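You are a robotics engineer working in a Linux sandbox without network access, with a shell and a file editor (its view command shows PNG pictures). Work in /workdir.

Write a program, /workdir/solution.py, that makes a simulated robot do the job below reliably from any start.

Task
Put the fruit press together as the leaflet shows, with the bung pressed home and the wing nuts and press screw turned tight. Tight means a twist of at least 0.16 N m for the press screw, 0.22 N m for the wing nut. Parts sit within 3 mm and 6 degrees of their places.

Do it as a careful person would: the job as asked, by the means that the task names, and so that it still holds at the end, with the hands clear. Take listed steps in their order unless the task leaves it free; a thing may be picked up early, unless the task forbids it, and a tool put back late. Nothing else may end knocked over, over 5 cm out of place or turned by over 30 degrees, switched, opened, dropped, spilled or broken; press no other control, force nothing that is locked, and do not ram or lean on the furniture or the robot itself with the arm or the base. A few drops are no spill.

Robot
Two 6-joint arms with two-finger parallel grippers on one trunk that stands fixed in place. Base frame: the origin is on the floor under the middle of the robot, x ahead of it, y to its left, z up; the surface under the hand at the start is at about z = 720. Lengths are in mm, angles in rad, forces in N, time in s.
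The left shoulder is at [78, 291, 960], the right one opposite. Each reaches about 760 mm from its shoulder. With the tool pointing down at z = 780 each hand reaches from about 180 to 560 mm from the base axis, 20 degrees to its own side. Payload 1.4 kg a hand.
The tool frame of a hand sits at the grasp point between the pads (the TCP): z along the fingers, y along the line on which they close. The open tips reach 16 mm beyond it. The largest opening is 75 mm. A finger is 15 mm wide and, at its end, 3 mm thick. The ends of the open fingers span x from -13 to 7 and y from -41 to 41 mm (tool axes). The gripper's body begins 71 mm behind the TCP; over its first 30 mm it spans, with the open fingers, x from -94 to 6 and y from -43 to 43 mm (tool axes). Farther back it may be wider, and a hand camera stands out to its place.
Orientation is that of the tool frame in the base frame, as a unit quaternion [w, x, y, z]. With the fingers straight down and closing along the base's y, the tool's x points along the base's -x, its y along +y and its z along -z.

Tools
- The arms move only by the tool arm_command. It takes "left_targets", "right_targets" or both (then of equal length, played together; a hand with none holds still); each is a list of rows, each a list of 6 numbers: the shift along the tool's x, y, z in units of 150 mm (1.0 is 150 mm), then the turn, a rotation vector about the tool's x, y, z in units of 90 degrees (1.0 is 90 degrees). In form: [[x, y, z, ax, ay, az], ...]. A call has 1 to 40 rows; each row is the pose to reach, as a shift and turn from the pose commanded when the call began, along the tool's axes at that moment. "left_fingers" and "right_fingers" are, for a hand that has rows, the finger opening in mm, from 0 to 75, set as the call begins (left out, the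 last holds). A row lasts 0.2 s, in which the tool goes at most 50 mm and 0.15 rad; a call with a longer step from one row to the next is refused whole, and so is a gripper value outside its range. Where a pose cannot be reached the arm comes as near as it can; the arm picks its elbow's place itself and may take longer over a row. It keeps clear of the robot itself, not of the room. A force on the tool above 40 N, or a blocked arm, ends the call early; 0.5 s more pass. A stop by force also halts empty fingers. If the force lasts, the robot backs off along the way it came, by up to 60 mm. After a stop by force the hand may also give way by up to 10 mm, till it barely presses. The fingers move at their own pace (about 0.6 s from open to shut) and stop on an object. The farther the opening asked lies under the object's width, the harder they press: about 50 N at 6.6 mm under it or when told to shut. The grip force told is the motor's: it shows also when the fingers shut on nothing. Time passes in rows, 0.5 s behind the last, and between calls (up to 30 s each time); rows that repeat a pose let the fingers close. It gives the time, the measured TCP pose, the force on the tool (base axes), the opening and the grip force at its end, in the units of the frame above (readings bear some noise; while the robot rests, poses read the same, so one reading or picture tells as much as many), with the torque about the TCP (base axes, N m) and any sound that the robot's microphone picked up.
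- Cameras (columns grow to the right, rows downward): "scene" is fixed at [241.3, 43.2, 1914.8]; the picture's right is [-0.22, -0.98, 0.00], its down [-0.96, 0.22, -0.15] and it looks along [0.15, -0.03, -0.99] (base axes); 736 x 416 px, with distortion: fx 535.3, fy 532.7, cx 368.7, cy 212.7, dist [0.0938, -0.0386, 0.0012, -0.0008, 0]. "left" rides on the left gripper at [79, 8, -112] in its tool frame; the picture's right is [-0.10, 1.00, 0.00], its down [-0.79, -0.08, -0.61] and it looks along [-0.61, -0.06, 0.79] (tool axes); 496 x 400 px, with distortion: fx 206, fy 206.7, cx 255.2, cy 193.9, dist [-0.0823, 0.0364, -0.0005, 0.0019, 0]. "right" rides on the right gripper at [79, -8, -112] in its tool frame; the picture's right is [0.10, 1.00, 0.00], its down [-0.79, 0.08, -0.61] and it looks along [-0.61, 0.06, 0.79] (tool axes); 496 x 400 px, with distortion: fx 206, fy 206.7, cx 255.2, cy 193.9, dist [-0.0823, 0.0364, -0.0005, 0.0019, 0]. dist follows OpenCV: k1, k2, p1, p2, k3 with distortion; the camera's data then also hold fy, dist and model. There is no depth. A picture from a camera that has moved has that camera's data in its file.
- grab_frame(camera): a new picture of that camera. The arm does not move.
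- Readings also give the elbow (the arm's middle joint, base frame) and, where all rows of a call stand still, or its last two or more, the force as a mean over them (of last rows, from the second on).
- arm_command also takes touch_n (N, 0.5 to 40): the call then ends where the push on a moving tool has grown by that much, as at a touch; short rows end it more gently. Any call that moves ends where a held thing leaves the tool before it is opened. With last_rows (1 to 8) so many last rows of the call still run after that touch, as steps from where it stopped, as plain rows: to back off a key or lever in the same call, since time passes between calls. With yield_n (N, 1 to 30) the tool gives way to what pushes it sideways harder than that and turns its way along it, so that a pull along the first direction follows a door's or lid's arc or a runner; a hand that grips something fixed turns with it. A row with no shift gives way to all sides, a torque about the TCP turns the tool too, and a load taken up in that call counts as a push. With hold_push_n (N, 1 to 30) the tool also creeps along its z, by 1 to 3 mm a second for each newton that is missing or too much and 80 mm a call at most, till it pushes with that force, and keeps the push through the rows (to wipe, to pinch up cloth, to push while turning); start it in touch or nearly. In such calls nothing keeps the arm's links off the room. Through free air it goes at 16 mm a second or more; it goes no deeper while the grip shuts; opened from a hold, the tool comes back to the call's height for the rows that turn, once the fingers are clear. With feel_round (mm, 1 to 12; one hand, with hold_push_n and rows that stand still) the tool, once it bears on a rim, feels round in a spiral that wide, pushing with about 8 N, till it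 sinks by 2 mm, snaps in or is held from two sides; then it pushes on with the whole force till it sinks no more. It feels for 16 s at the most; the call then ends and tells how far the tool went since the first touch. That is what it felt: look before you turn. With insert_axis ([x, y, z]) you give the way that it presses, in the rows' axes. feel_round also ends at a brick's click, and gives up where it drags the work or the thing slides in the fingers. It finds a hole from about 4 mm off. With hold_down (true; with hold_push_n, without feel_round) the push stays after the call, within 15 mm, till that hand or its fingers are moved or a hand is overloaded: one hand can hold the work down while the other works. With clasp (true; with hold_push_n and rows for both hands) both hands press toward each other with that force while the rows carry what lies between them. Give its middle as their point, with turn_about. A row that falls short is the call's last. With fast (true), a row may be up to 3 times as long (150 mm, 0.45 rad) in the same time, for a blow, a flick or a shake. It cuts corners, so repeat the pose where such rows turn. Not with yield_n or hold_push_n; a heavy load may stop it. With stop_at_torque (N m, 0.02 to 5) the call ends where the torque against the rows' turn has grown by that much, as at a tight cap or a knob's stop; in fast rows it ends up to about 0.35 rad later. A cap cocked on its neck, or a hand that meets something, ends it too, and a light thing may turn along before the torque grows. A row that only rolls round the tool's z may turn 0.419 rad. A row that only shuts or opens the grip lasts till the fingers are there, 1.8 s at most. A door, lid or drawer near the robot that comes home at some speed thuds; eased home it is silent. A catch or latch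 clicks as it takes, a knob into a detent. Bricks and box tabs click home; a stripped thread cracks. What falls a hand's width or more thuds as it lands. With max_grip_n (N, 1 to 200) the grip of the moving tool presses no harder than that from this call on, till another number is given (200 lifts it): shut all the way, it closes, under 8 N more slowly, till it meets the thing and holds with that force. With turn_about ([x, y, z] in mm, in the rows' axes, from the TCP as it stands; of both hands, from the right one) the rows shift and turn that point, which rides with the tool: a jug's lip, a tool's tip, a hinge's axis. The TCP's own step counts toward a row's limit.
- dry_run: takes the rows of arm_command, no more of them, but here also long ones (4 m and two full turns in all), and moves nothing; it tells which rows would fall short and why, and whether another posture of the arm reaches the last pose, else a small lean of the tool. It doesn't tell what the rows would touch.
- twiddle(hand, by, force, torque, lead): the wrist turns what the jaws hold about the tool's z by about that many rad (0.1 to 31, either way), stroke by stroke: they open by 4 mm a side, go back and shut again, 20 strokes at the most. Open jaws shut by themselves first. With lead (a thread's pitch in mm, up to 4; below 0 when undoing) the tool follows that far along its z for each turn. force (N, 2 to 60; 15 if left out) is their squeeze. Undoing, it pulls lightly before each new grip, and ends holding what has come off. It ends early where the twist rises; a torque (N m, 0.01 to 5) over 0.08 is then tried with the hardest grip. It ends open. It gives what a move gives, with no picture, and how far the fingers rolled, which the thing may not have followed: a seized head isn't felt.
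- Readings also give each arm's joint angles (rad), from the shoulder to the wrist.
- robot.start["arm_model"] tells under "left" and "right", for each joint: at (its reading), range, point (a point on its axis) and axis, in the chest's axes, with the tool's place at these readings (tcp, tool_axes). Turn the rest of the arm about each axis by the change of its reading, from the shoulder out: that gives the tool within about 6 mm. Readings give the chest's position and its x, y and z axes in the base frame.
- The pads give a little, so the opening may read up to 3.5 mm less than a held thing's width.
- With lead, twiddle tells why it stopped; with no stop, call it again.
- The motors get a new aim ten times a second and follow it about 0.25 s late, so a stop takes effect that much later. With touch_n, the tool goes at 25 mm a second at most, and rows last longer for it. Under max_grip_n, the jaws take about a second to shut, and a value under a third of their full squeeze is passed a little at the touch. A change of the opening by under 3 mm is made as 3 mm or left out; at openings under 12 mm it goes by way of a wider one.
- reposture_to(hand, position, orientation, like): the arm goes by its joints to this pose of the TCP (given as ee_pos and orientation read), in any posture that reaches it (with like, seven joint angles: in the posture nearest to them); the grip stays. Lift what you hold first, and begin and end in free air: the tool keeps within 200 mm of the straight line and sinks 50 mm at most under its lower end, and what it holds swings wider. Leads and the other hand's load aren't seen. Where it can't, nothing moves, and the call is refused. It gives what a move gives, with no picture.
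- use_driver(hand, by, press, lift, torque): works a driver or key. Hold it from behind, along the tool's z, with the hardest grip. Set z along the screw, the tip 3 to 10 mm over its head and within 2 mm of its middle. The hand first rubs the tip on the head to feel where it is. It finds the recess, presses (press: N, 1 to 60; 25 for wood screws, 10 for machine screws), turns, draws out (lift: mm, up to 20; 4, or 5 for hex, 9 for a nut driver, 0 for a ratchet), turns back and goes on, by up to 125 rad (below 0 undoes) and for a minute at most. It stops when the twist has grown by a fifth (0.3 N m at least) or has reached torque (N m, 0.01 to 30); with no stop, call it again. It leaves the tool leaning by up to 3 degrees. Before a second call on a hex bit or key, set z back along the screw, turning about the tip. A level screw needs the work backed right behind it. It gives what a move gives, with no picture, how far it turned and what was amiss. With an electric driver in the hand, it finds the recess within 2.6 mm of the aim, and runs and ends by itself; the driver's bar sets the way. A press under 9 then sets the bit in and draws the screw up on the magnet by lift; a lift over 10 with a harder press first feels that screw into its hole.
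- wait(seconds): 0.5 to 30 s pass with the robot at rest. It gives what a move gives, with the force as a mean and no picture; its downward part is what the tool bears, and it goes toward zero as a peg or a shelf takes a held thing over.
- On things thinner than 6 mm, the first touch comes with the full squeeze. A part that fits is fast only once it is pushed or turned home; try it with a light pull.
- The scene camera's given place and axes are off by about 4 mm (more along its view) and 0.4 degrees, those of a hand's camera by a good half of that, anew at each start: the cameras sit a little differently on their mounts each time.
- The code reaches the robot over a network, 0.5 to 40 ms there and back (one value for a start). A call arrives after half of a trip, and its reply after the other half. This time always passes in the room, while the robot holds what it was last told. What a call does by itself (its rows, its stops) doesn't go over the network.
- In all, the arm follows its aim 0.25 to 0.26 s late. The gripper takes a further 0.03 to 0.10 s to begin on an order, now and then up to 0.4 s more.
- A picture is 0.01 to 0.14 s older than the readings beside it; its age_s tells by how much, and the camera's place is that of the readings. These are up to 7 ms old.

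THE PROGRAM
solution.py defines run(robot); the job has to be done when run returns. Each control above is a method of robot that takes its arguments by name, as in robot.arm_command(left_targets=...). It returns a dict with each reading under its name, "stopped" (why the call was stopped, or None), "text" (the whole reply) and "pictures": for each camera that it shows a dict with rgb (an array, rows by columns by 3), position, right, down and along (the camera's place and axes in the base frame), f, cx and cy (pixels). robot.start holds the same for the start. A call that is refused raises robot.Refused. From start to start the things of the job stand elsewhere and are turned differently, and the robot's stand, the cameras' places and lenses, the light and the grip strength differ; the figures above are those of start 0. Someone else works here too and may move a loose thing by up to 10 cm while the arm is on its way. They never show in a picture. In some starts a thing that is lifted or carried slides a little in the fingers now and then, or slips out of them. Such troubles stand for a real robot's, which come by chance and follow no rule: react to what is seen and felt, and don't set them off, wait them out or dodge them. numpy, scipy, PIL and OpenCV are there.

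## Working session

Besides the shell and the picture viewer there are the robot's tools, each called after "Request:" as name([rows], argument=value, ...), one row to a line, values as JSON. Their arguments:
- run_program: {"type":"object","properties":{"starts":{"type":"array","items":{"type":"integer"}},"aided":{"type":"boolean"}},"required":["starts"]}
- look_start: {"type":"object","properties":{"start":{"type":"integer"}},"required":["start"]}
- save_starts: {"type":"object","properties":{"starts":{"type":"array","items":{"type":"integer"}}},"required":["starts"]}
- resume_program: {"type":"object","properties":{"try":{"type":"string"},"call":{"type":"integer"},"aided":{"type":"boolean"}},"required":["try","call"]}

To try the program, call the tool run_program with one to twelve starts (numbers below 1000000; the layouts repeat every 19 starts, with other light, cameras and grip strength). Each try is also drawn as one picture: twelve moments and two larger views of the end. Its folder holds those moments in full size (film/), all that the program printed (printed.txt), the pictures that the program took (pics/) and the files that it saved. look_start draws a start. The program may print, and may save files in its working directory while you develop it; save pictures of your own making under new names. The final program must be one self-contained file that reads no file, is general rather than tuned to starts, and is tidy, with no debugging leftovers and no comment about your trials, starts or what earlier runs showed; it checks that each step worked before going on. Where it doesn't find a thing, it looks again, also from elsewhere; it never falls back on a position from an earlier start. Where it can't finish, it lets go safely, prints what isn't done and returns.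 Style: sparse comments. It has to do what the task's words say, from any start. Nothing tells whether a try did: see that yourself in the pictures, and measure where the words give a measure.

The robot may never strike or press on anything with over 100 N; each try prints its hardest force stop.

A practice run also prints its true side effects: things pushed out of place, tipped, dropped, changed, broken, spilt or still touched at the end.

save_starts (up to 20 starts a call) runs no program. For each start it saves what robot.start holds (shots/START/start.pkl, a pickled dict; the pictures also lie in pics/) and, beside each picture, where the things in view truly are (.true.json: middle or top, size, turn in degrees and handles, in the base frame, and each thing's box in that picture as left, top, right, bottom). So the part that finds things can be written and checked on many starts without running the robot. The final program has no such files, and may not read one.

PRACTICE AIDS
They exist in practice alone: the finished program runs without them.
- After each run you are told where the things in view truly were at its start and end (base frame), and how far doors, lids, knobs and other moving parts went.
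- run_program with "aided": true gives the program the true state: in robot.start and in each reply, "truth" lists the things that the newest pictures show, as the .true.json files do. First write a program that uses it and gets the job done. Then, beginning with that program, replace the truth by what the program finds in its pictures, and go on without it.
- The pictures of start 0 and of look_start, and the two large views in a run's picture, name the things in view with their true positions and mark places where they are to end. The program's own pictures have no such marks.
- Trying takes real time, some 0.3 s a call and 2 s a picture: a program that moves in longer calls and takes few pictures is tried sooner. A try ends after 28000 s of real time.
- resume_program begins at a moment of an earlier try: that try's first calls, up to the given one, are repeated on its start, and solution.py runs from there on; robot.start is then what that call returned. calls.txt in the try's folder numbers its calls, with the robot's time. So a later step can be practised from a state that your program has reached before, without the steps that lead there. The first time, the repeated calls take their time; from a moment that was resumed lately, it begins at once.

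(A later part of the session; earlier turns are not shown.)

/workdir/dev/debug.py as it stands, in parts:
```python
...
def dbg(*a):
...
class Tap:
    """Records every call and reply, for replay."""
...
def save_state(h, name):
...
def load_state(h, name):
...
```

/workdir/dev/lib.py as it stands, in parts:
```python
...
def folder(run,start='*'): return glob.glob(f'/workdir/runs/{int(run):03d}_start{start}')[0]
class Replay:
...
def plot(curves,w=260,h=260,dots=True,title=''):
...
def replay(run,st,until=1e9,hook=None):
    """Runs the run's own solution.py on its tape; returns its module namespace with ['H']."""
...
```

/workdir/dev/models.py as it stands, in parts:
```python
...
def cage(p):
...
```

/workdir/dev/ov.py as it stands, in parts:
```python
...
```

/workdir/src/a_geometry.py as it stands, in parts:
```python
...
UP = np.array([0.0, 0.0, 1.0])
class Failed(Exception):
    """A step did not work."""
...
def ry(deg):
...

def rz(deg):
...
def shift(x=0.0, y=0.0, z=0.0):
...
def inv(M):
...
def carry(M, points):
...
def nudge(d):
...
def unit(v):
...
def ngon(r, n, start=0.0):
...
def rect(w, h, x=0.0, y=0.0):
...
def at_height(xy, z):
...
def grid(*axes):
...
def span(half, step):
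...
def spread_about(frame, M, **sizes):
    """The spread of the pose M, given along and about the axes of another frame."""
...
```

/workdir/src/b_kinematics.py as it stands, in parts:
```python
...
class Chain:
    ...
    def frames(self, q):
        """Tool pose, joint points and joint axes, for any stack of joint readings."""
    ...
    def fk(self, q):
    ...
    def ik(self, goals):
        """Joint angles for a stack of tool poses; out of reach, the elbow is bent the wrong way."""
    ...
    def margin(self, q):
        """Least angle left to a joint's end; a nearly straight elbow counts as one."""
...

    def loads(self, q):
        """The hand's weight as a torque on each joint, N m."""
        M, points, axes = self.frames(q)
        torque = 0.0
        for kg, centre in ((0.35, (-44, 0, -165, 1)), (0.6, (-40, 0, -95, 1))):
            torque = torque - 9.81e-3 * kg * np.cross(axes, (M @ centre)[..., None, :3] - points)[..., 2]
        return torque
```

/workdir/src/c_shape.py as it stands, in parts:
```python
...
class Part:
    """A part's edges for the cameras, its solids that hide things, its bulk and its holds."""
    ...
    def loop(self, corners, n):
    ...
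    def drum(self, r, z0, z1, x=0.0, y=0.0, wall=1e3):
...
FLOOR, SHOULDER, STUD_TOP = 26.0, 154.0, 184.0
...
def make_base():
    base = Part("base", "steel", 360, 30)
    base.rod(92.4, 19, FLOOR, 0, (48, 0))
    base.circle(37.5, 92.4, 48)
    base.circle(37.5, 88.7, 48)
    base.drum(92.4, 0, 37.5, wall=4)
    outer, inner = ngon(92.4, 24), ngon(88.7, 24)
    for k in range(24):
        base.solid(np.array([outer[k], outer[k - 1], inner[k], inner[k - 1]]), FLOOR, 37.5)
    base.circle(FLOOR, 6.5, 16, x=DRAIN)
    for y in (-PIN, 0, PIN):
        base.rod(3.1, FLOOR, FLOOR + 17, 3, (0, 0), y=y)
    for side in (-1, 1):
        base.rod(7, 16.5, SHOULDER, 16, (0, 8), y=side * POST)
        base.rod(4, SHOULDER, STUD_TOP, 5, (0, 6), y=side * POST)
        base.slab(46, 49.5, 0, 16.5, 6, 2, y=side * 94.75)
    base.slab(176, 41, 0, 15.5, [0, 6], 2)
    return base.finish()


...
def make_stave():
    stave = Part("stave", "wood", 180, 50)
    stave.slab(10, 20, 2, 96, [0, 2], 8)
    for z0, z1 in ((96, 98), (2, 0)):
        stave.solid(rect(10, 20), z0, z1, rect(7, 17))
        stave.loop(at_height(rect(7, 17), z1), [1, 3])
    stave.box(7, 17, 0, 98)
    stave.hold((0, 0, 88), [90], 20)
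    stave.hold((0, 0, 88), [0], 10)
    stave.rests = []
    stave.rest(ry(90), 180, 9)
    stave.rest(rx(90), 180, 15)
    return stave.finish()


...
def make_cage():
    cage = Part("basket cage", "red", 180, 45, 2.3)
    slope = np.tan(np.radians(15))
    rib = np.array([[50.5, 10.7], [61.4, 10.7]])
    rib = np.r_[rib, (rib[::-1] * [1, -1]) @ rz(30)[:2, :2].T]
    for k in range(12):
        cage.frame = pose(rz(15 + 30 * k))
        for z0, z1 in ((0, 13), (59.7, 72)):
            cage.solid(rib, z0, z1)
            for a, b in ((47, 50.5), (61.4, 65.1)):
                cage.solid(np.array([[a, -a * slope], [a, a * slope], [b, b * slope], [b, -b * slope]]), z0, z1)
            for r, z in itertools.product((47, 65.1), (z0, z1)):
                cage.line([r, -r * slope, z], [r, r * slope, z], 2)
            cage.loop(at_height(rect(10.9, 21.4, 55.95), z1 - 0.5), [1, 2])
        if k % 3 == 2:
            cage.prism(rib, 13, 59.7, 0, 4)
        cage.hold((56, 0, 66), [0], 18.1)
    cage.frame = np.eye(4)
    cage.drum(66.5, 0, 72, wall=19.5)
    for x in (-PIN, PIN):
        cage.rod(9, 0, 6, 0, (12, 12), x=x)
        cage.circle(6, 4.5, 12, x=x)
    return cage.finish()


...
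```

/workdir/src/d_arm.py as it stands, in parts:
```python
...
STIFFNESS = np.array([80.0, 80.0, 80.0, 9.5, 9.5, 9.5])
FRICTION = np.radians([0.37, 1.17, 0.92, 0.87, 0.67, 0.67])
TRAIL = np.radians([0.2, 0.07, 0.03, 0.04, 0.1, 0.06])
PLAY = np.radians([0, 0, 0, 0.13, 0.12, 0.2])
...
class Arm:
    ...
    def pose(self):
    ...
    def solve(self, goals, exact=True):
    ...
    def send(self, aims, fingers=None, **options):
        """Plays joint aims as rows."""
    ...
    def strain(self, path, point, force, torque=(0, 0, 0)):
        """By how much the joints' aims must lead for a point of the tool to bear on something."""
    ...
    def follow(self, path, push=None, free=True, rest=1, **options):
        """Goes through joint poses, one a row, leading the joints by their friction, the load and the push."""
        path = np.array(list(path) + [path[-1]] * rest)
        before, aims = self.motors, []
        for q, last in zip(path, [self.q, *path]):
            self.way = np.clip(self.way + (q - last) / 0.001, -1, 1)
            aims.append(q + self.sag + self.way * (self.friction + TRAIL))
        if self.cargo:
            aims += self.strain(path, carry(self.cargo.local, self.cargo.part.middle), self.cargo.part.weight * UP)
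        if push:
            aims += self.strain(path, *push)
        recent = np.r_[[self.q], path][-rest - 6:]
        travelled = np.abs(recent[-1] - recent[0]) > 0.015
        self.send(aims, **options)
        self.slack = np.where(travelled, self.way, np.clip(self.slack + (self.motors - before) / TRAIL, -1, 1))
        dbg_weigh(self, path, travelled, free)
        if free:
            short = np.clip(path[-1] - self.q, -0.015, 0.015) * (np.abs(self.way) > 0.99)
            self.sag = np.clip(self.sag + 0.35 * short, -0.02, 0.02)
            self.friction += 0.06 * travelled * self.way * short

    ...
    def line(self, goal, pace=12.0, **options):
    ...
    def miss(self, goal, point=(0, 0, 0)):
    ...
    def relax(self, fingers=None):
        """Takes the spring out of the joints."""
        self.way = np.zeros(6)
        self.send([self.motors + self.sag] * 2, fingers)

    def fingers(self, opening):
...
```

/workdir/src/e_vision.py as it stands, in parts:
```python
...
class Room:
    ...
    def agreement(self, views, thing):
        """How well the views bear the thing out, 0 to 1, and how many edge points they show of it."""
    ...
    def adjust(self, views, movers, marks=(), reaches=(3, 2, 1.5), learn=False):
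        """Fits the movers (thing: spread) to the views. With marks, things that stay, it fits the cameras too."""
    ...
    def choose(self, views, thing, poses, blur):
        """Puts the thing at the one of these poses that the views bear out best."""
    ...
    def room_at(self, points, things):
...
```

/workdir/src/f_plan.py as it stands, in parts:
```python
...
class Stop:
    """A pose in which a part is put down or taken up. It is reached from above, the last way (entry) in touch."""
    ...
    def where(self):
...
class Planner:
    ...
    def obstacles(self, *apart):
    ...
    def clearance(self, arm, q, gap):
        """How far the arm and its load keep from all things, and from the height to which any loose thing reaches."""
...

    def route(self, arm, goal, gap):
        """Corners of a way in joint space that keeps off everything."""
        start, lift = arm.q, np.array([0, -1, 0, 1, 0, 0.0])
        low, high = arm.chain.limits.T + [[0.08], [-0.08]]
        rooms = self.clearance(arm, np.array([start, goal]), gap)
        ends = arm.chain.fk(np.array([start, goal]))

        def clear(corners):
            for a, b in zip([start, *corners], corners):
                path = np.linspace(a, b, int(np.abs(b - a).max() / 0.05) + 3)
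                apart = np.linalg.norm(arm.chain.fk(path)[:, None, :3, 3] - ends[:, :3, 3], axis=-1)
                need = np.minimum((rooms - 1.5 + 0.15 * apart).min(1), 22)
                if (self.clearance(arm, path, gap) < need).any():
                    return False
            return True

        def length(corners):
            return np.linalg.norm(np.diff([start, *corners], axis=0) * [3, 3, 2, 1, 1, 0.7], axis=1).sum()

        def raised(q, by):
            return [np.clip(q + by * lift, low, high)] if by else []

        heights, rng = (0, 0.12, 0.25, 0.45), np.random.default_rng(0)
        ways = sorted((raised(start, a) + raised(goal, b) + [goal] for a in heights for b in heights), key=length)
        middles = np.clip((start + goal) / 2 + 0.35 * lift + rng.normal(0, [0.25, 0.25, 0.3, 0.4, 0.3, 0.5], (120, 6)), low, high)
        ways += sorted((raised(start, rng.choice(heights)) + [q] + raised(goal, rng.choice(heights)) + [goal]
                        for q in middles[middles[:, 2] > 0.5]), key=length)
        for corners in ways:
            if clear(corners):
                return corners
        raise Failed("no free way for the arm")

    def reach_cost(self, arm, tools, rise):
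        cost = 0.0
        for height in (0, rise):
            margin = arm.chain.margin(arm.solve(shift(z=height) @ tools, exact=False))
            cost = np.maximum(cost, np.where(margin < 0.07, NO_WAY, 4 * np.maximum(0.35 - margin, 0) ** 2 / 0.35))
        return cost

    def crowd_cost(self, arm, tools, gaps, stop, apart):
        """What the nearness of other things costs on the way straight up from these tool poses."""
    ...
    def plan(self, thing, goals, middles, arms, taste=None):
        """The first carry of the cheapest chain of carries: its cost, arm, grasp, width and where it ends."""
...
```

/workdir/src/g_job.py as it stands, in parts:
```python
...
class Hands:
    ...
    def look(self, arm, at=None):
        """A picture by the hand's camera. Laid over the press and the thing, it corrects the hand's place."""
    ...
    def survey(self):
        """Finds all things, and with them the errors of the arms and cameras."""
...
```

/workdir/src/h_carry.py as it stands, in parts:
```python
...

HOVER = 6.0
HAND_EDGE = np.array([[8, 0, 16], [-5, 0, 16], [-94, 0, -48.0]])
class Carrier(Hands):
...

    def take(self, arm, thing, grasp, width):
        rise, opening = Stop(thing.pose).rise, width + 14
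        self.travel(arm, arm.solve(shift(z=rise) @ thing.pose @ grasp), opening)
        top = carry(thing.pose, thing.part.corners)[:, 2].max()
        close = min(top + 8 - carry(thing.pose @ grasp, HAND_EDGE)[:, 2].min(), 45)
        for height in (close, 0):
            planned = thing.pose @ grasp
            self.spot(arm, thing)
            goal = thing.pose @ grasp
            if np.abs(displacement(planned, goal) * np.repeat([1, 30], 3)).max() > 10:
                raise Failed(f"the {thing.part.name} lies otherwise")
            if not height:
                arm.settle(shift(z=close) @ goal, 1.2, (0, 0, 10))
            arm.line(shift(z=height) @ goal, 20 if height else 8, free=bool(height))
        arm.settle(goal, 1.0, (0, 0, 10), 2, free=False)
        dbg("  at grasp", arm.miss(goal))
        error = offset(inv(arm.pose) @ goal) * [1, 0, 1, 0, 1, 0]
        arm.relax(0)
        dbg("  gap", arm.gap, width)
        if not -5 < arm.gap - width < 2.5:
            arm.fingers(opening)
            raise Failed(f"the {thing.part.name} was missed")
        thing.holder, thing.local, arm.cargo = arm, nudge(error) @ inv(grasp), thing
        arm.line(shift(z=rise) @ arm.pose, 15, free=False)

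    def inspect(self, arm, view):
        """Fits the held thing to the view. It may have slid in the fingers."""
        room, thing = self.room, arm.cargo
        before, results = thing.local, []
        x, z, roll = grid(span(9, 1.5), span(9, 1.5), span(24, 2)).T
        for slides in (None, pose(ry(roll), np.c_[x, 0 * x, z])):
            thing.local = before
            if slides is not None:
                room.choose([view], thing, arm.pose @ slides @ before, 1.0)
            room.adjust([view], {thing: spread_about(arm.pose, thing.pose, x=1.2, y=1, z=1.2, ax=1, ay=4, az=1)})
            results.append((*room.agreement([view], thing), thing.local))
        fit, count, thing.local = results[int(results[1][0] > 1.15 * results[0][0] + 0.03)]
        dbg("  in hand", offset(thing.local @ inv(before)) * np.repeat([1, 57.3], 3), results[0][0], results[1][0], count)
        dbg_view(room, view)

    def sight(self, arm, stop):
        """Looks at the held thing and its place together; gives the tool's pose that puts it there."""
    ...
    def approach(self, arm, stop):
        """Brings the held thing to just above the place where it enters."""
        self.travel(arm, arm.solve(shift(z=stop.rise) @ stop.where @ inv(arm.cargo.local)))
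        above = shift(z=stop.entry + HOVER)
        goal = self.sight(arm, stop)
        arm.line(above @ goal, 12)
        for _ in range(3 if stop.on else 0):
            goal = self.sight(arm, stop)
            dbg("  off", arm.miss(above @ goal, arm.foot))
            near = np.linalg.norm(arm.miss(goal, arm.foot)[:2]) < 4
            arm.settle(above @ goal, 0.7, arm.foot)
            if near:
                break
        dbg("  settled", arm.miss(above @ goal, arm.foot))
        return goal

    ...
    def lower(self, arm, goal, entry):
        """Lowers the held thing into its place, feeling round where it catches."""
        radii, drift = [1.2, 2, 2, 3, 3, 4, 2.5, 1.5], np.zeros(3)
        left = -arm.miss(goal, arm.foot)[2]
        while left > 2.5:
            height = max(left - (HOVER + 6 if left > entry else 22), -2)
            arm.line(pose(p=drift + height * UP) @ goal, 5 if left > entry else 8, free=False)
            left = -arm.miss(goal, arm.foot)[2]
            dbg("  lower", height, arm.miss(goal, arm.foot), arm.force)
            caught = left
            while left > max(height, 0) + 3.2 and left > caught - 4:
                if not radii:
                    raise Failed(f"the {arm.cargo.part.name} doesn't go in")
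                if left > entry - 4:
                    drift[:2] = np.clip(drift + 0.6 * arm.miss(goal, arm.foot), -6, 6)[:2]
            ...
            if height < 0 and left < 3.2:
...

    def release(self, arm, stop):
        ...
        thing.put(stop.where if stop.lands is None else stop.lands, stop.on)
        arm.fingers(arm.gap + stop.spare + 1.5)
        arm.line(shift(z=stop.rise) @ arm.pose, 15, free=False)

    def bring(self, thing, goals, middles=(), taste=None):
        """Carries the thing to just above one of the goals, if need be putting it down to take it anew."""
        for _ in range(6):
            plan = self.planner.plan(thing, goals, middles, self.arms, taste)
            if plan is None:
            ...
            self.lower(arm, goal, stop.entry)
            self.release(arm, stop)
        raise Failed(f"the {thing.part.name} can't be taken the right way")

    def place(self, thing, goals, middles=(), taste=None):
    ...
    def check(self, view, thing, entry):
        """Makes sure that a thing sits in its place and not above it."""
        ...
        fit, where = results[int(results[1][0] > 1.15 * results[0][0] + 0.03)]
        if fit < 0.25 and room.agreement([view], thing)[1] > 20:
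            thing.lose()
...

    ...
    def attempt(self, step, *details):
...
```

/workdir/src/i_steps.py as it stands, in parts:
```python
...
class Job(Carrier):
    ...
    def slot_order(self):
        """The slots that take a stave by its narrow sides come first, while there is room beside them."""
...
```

View /workdir/tmp/a.png

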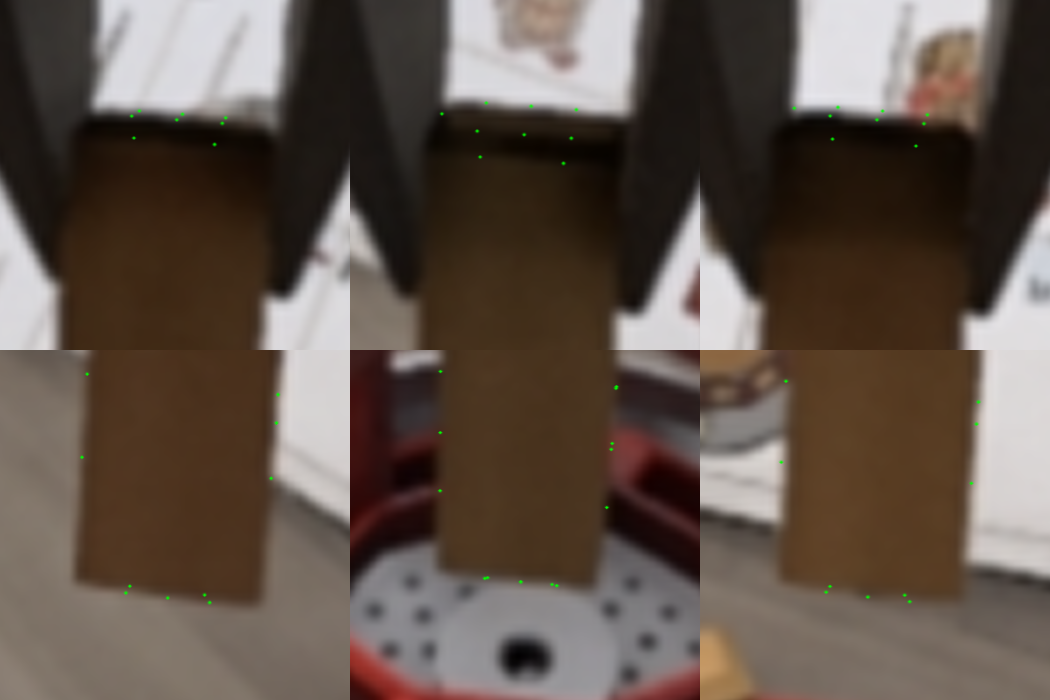

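```bash
cd /workdir; W=150 ./L 19 2 'plan press ram' 'FAILED' | grep -v -e '  try' | cut -d' ' -f1,3- | head -32; echo; W=190 ./L 19 12 'SURVEY' | grep -v -e '  try' -e camera | cut -d' ' -f1,3- | head -28; grep -A0 SURVEY runs/019_start12/log.txt | cut -c330-
```

```text
166/44 plan press ram 2.00 carries 1 left tilts (hd -59 tilt 20) (hd -60 tilt 20) width 29.60 to [487.4 60.2 766.2 yaw 0.0 slant 0.0]
169/45   camera [-0.93 -0.25  0.01] [ 0.11 -0.06  0.01] 204.18 204.18 press ram[394.9 134.8 719.7 yaw 1.3 slant 0.0]
169/45   spot press ram[394.9 134.8 719.7 yaw 1.3 slant 0.0] 0.84 89 0.90
171/46   camera [-1.2  -0.8  -0.41] [ 0.12 -0.04  0.03] 163.15 163.15 press ram[394.6 134.5 719.7 yaw 1.3 slant 0.0]
171/46   spot press ram[394.6 134.5 719.7 yaw 1.3 slant 0.0] 0.72 91 0.87
173/46   at grasp [ 0.64 -0.55  1.02]
174/46   gap 28.80 29.60
176/46   weigh press ram 0.92 short [ 0.11  0.17  0.09  0.18 -0.09 -0.07] sag [-0.07 -0.15 -0.1  -0.13  0.11  0.04]
177/47   camera [-0.69  0.6  -1.47] [0.07 0.04 0.02] 54.65 54.62 {}
177/47   in hand [-2.36  0.77  0.51 -0.19  5.46 -0.01] 0.27 0.53 81
178/47   weigh press ram 1.84 short [-0.01 -0.52  0.45 -0.36 -0.21 -0.2 ] sag [-0.03 -0.09 -0.07 -0.07  0.07  0.02]
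179/48   camera [-0.51  0.29 -1.86] [0.18 0.12 0.13] 57.75 57.75 {}
179/48   in hand [-0.18  0.29  0.2   0.14  0.14 -0.1 ] 0.50 0.50 81
179/48   off [-0.05 -0.57  2.79]
183/48   settled [ 0.87 -0.49  0.89]
184/48   lower 71.11 [ -4.19   3.36 -80.96] [ 3.2 -1.9  2.5]
185/48   wiggle [ -0.01  -0.61 -79.88] [ 1.5 -0.2  0.6]
186/48   wiggle [ -0.62  -1.83 -79.62] [ 3.3 -1.8  1.6]
187/48   wiggle [ -0.7   -1.73 -79.51] [ 0.7 -0.7 -0.1]
188/48   wiggle [ -0.97  -2.32 -80.46] [ 3.1 -2.1  3. ]
189/48   wiggle [ -1.11  -2.58 -80.42] [ 3.8 -2.2  2.6]
190/48   wiggle [ -0.09  -1.   -79.71] [ 2.9 -1.3  1.6]
191/48   wiggle [  0.21  -0.99 -79.43] [ 2.5 -1.1  1.7]
192/48   wiggle [  0.33  -0.84 -79.47] [ 1.9 -0.4  2.1]
192/48 FAILED the press ram doesn't go in
192/48 plan press ram 2.00 carries 1 left tilts (hd -60 tilt 26) (hd -60 tilt 26) width 30.80 to [487.4 60.2 766.2 yaw 0.0 slant 0.0]
193/48   weigh press ram 1.15 short [ 0.08  0.37 -0.25  0.28 -0.18 -0.09] sag [-0.03 -0.37 -0.11 -0.2  -0.01 -0.03]
194/49   camera [-0.49  0.85 -1.14] [0.05 0.05 0.08] 41.14 39.90 {}
194/49   in hand [-0.01  0.35 -0.46  0.02  0.36 -0.06] 0.52 0.52 81
196/50   camera [-0.63  0.29 -1.62] [0.15 0.03 0.13] 45.08 45.08 {}
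196/50   in hand [ 0.17 -0.03 -0.35 -0.01 -0.05  0.  ] 0.56 0.56 81
196/50   off [-1.49  2.13 -2.49]

25/11 SURVEY base[493.0 14.3 720.1 yaw 0.0 slant 0.0] rack[538.2 -240.9 720.2 yaw -0.0 slant 0.0] basket cage[545.7 227.0 719.9 yaw 67.0 slant 0.0] cross beam[386.5 19.2 720.2 yaw 97.3 sl
 left [ 1.73  9.5   3.09  0.16 -0.46  0.35  0.12  0.01  0.41 -1.98  2.06  1.26  0.02 -2.97 -0.02  0.01 -0.02]
 right [-5.39  5.16  0.62 -0.07 -0.72  0.23  0.09  0.01 -0.74  1.11  1.38 -0.35 -0.93 -2.36 -0.15 -0.09 -0.05]
25/11 plan strainer disc 3.13 carries 1 left tilts (hd -61 tilt 20) (hd -60 tilt 20) width 34 to [493.0 14.3 746.1 yaw 0.0 slant 0.0]
27/12   spot strainer disc[379.4 406.3 720.2 yaw -0.8 slant 0.0] 0.83 95 0.91
29/13   spot strainer disc[379.8 407.2 720.1 yaw -0.8 slant 0.0] 0.81 93 0.61
33/13   at grasp [-0.02 -0.02 -1.  ]
34/13   gap 33.00 34
36/13   weigh strainer disc 0.81 short [-0.38  0.3  -0.2   0.07 -0.14  0.11] sag [ 0.11 -0.1  -0.34  0.07  0.09  0.02]
37/14   in hand [-0.23 -0.57  0.17  0.71  0.42 -0.25] 0.76 0.76 81
38/14   weigh strainer disc 1.04 short [ 0.04  0.04  0.6  -0.52  0.02 -0.12] sag [-0.02  0.01 -0.41  0.09  0.04  0.06]
39/15   in hand [-0.23 -0.24  0.02 -0.15 -0.15  0.06] 0.73 0.73 81
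39/15   off [-1.76  0.17 -1.17]
41/15   settled [ 0.44  0.11 -0.93]
42/15   lower 12.93 [ -0.26   0.35 -13.92] [-0.3  0.3 -0.2]
43/15   lower -2 [-0.56  0.03 -1.62] [1.5 0.7 3.7]
47/16 PLACED strainer disc[493.2 14.1 745.3 yaw 0.0 slant 0.3] [ 0.14 -0.19 -0.76 -0.21  0.14  0.  ] 0.70 95
47/16 PLACED strainer disc[492.8 14.6 748.8 yaw 0.1 slant 1.3] [-0.26  0.3   2.68 -1.31 -0.25 -0.  ] 0.51 95
47/16 plan basket cage 2.00 carries 1 left tilts (hd -68 tilt 35) (hd -45 tilt 35) width 18.10 to [493.0 14.3 746.1 yaw 90.0 slant 0.0]
49/17   spot basket cage[545.9 226.3 719.9 yaw 67.1 slant 0.0] 0.69 193 0.59
51/18   spot basket cage[546.0 227.0 719.9 yaw 67.0 slant 0.0] 0.59 243 0.74
54/18   at grasp [-0.29  0.57  0.6 ]
55/18   gap 16.90 18.10
56/18 FAILED no free way for the arm
56/18 plan basket cage 2.00 carries 1 left tilts (hd -68 tilt 35) (hd -45 tilt 35) width 18.90 to [493.0 14.3 746.1 yaw 90.0 slant 0.0]
56/18 FAILED no free way for the arm
56/18 plan basket cage 2.00 carries 1 left tilts (hd -68 tilt 35) (hd -45 tilt 35) width 18.90 to [493.0 14.3 746.1 yaw 90.0 slant 0.0]
56/18 FAILED no free way for the arm
.1 slant 0.0] bung[738.1 -230.5 729.1 yaw -139.4 slant 90.0] leaflet[698.9 148.4 720.0 yaw 4.7 slant 0.0] wing nut[363.0 -408.3 728.5 yaw -176.7 slant 90.0] wing nut[725.7 -104.8 728.2 yaw -100.8 slant 90.0] press screw[387.9 -316.1 723.4 yaw 89.9 slant 0.0]
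```

```bash
cd /workdir; cat > dev/ed.py <<'E'
def sub(f,a,b,n=1):
    s=open('/workdir/src/'+f).read(); assert s.count(a)>=1,(f,a); open('/workdir/src/'+f,'w').write(s.replace(a,b,n))
def swap(f,start,end,new):
    s=open('/workdir/src/'+f).read(); a=s.index(start); b=s.index(end,a+1) if end else len(s); open('/workdir/src/'+f,'w').write(s[:a]+new+s[b:])
E
PYTHONPATH=dev python3 - <<'E'
from ed import *
swap('b_kinematics.py','    def loads(',None,'''    def loads(self, q):
        """The weight of the hand and the links as a torque on each joint, N m."""
        M, points, axes = self.frames(q)
        shoulder, elbow, wrist = (points[..., j, :] for j in (1, 2, 3))
        masses = ((0.35, (M @ (-44, 0, -165, 1))[..., :3], 6), (0.6, (M @ (-40, 0, -95, 1))[..., :3], 6),
                  (0.4, wrist, 3), (0.9, (elbow + wrist) / 2, 3), (1.3, (shoulder + elbow) / 2, 2))
        return sum(-9.81e-3 * kg * np.cross(axes, centre[..., None, :] - points)[..., 2] * (np.arange(6) < joints)
                   for kg, centre, joints in masses)
''')
sub('d_arm.py','FRICTION = np.radians([0.37, 1.17, 0.92, 0.87, 0.67, 0.67])\n','''FRICTION = np.radians([0.38, 0.42, 0.42, 0.61, 0.68, 0.65])
# Angles for each N m of load: the friction that it adds, and by how much the motors overbear it.
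RUB = np.radians([0.107, 0.107, 0.107, 0.55, 0.8, 0.7])
YIELD = np.radians([0, 0.018, 0.035, 0.05, 0.64, 0])
''')
swap('d_arm.py','''        before, aims = self.motors, []''','''        recent = np.r_''','''        before, loads, strain = self.motors, self.chain.loads(path), np.zeros_like(path)
        if self.cargo:
            strain += self.strain(path, carry(self.cargo.local, self.cargo.part.middle), self.cargo.part.weight * UP)
        if push:
            strain += self.strain(path, *push)
        aims = path + self.sag + strain - YIELD * loads
        leads = self.friction + TRAIL + RUB * np.abs(strain * STIFFNESS - loads)
        for aim, lead, step in zip(aims, leads, np.diff(path, axis=0, prepend=[self.q])):
            self.way = np.clip(self.way + step / 0.001, -1, 1)
            aim += self.way * lead
''')
sub('d_arm.py','self.send([self.motors + self.sag] * 2, fingers)','self.send([self.motors + self.sag - YIELD * self.chain.loads(self.q)] * 2, fingers)')
sub('d_arm.py','self.sag = np.clip(self.sag + 0.35 * short, -0.02, 0.02)','self.sag = np.clip(0.9 * self.sag + 0.3 * short, -0.012, 0.012)')
sub('c_shape.py','base.drum(92.4, 0, 37.5, wall=4)','base.drum(92.4, 18, 37.5, wall=4)')
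sub('c_shape.py','Part("basket cage", "red", 180, 45, 2.3)','Part("basket cage", "red", 180, 45, 2.6)')
sub('c_shape.py','stave.loop(at_height(rect(7, 17), z1), [1, 3])','stave.loop(at_height(rect(7, 17), z1), [2, 5])')

swap('f_plan.py','    def route(','    def reach_cost(','''    def route(self, arm, goal, gap):
        """Corners of a way in joint space that keeps off everything."""
        start, lift = arm.q, np.array([0, -1, 0, 1, 0, 0.0])
        low, high = arm.chain.limits.T + [[0.08], [-0.08]]
        rooms = self.clearance(arm, np.array([start, goal]), gap)
        ends = arm.chain.fk(np.array([start, goal]))

        def clear(corners, most):
            for a, b in zip([start, *corners], corners):
                path = np.linspace(a, b, int(np.abs(b - a).max() / 0.05) + 3)
                apart = np.linalg.norm(arm.chain.fk(path)[:, None, :2, 3] - ends[:, :2, 3], axis=-1)
                need = np.minimum((rooms - 2 + 0.15 * apart).min(1), most)
                if (self.clearance(arm, path, gap) < need).any():
                    return False
            return True

        def length(corners):
            return np.linalg.norm(np.diff([start, *corners], axis=0) * [3, 3, 2, 1, 1, 0.7], axis=1).sum()

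        def climbs(q):
            straight = arm.chain.ik(pose(p=np.outer([40, 80, 120], UP)) @ arm.chain.fk(q))
            steps = [[]] + [list(straight[:k + 1]) for k in np.flatnonzero(arm.chain.margin(straight) > 0.03)]
            return steps + [way + [np.clip([q, *way][-1] + by * lift, low, high)] for way in steps[:3] for by in (0.12, 0.3)]

        rng, ups, downs = np.random.default_rng(0), climbs(start), [way[::-1] + [goal] for way in climbs(goal)]
        ways = sorted((up + down for up in ups for down in downs), key=length)
        middles = np.clip((start + goal) / 2 + 0.35 * lift + rng.normal(0, [0.25, 0.25, 0.3, 0.4, 0.3, 0.5], (120, 6)), low, high)
        ways += sorted((ups[rng.integers(len(ups))] + [q] + downs[rng.integers(len(downs))]
                        for q in middles[middles[:, 2] > 0.5]), key=length)
        for most, corners in itertools.product((22, 10), ways):
            if clear(corners, most):
                return corners
        raise Failed("no free way for the arm")

    def way_out(self, thing):
        """The least shift along the table after which the thing can be lifted past what overhangs it."""
        points, others = carry(thing.pose, thing.part.points), self.obstacles(thing)
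        if thing.holder is None:
            for distance in (0, 8, 16, 24, 32, 40):
                shifts = at_height(ngon(distance, 12), 0)
                lifts = (points + shifts[:, None])[:, None] + np.outer(np.arange(3, 45, 8), UP)[:, None]
                rooms = [self.room.room_at(lift.reshape(-1, 3), others) for lift in lifts[:12 if distance else 1]]
                if max(rooms) > (3 if distance else 0):
                    return shifts[np.argmax(rooms)]
        return np.zeros(3)

''')
sub('h_carry.py','HOVER = 6.0','HOVER = 8.0')
sub('h_carry.py','''        top = carry(thing.pose, thing.part.corners)[:, 2].max()
        close = min(top + 8 - carry(thing.pose @ grasp, HAND_EDGE)[:, 2].min(), 45)
''','''        close = self.clear_above(thing, thing.pose @ grasp)
''')
sub('h_carry.py','''    def take(self''','''    def clear_above(self, thing, tool):
        """By how much the tool must rise to have its fingers just above the thing."""
        top = carry(thing.pose, thing.part.corners)[:, 2].max()
        return float(np.clip(top + 10 - carry(tool, HAND_EDGE)[:, 2].min(), 10, 45))

    def take(self''')
sub('h_carry.py','''        thing.holder, thing.local, arm.cargo = arm, nudge(error) @ inv(grasp), thing
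''','''        aside = self.planner.way_out(thing)
        thing.holder, thing.local, arm.cargo = arm, nudge(error) @ inv(grasp), thing
        if aside.any():
            dbg("  aside", aside)
            arm.line(pose(p=aside) @ arm.pose, 8, free=False)
''')
swap('h_carry.py','''        x, z, roll = grid(span(9''','''            room.adjust([view], {thing: spread_about(arm''','''        drop, swing = grid(np.arange(-3, 14, 1.0), span(30, 1.5)).T
        down = unit(-arm.pose[2, :3] * [1, 0, 1])
        for slides in (None, pose(ry(swing), np.outer(drop, down))):
            thing.local = before
            if slides is not None:
                room.choose([view], thing, arm.pose @ slides @ before, 1.0)
''')
sub('h_carry.py','''        for _ in range(3 if stop.on else 0):
            goal = self.sight(arm, stop)
''','''        for _ in range(3 if stop.on else 0):
            goal = self.sight(arm, stop)
            if arm.miss(above @ goal, arm.foot)[2] > HOVER - 2:
                arm.line(shift(z=HOVER + 4) @ arm.pose, 8, free=False)
''')
sub('h_carry.py','''        while left > 2.5:
''','''        while left > 2.5:
            if np.linalg.norm(arm.miss(goal, arm.foot)[:2]) > 7:
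                raise Failed(f"the {arm.cargo.part.name} went astray")
''')
sub('h_carry.py','''        arm.fingers(arm.gap + stop.spare + 1.5)
        arm.line(shift(z=stop.rise) @ arm.pose, 15, free=False)
''','''        arm.fingers(arm.gap + stop.spare + 1.5)
        top = shift(z=stop.rise) @ arm.pose
        arm.line(shift(z=self.clear_above(thing, arm.pose) + 8) @ arm.pose, 8, free=False)
        if stop.on:
            self.check(self.look(arm, stop.on), thing, stop.entry)
        arm.line(top, 20, free=False)
''')
sub('h_carry.py','''        self.release(arm, stop)
        self.check(self.look(arm, stop.on), thing, stop.entry)
''','''        self.release(arm, stop)
''')
sub('h_carry.py','if fit < 0.25 and room.agreement([view], thing)[1] > 20:','if fit < 0.3 and room.agreement([view], thing)[1] > 12:')
E
cat > exp/e1.py <<'E'
def run(robot):
    h=Job(Tap(robot)); h.survey(); save_state(h,'survey.pkl')
    try:
        h.attempt(h.fit_strainer); h.attempt(h.fit_cage); dbg('SAVE cage'); save_state(h,'cage.pkl')
        for slot in h.slot_order(): h.attempt(h.fit_stave,slot)
        h.attempt(h.fit_ram); h.attempt(h.fit_beam); dbg('SAVE beam'); save_state(h,'beam.pkl')
    except Failed as e: print(e)
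E
./build.sh e1; cd dev; cat > p4.py <<'E'
from lib import *
h=Job(Replay(19,12)); load_state(h,folder(19,12)+'/survey.pkl')
for t in (h.ram,h.beam,h.cage,h.strainer,h.bung): t0=time.time(); print(t.part.name,h.planner.way_out(t),time.time()-t0)
p=h.planner.plan(h.cage,[Stop(pose(rz(90),(0,0,FLOOR)),h.base,20)],[],h.arms); a,g,stop=p[1],p[2],p[4]
a.motors=a.solve(shift(z=135)@h.cage.pose@g); h.cage.holder,h.cage.local,a.cargo=a,inv(g),h.cage
t0=time.time(); print(len(h.planner.route(a,a.solve(shift(z=stop.rise)@stop.where@g),17)),time.time()-t0)
h=Job(Replay(19,2)); load_state(h,folder(19,2)+'/survey.pkl')
for t in (h.ram,h.beam,h.cage,h.strainer,h.bung): t0=time.time(); print(t.part.name,h.planner.way_out(t),time.time()-t0)
E
python3 p4.py
```

```text
1954 solution.py
press ram [0. 0. 0.] 0.0011301040649414062
cross beam [-8.  0.  0.] 0.025316953659057617
basket cage [0. 0. 0.] 0.003553152084350586
strainer disc [0. 0. 0.] 0.0008287429809570312
bung [0. 0. 0.] 0.00047850608825683594
25/11 39 plan basket cage 2.00 carries 1 left tilts (hd -68 tilt 35) (hd -45 tilt 35) width 18.10 to [493.0 14.3 746.1 yaw 90.0 slant 0.0]
5 0.26955389976501465
press ram [-20.78  12.     0.  ] 0.0491793155670166
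cross beam [0. 0. 0.] 0.0012640953063964844
basket cage [0. 0. 0.] 0.002548694610595703
strainer disc [0. 0. 0.] 0.0008649826049804688
bung [0. 0. 0.] 0.0007054805755615234
```

```bash
cd /workdir; ls; wc -l src/*.py; cat exp/e1.py; cat build.sh
```

```text
L
__pycache__
build.sh
dev
exp
pics
runs
shots
solution.py
src
start0
tmp
  144 src/a_geometry.py
   85 src/b_kinematics.py
  310 src/c_shape.py
  242 src/d_arm.py
  413 src/e_vision.py
  203 src/f_plan.py
  237 src/g_job.py
  206 src/h_carry.py
   45 src/i_steps.py
 1885 total
def run(robot):
    h=Job(Tap(robot)); h.survey(); save_state(h,'survey.pkl')
    try:
        h.attempt(h.fit_strainer); h.attempt(h.fit_cage); dbg('SAVE cage'); save_state(h,'cage.pkl')
        for slot in h.slot_order(): h.attempt(h.fit_stave,slot)
        h.attempt(h.fit_ram); h.attempt(h.fit_beam); dbg('SAVE beam'); save_state(h,'beam.pkl')
    except Failed as e: print(e)
#!/bin/bash
# ./build.sh final | ./build.sh EXPERIMENT
cd /workdir
if [ "$1" = final ]; then cat src/*.py | grep -v '^ *dbg' > solution.py; else cat src/*.py dev/debug.py exp/$1.py > solution.py; fi
python3 -m py_compile solution.py && wc -l solution.py
```

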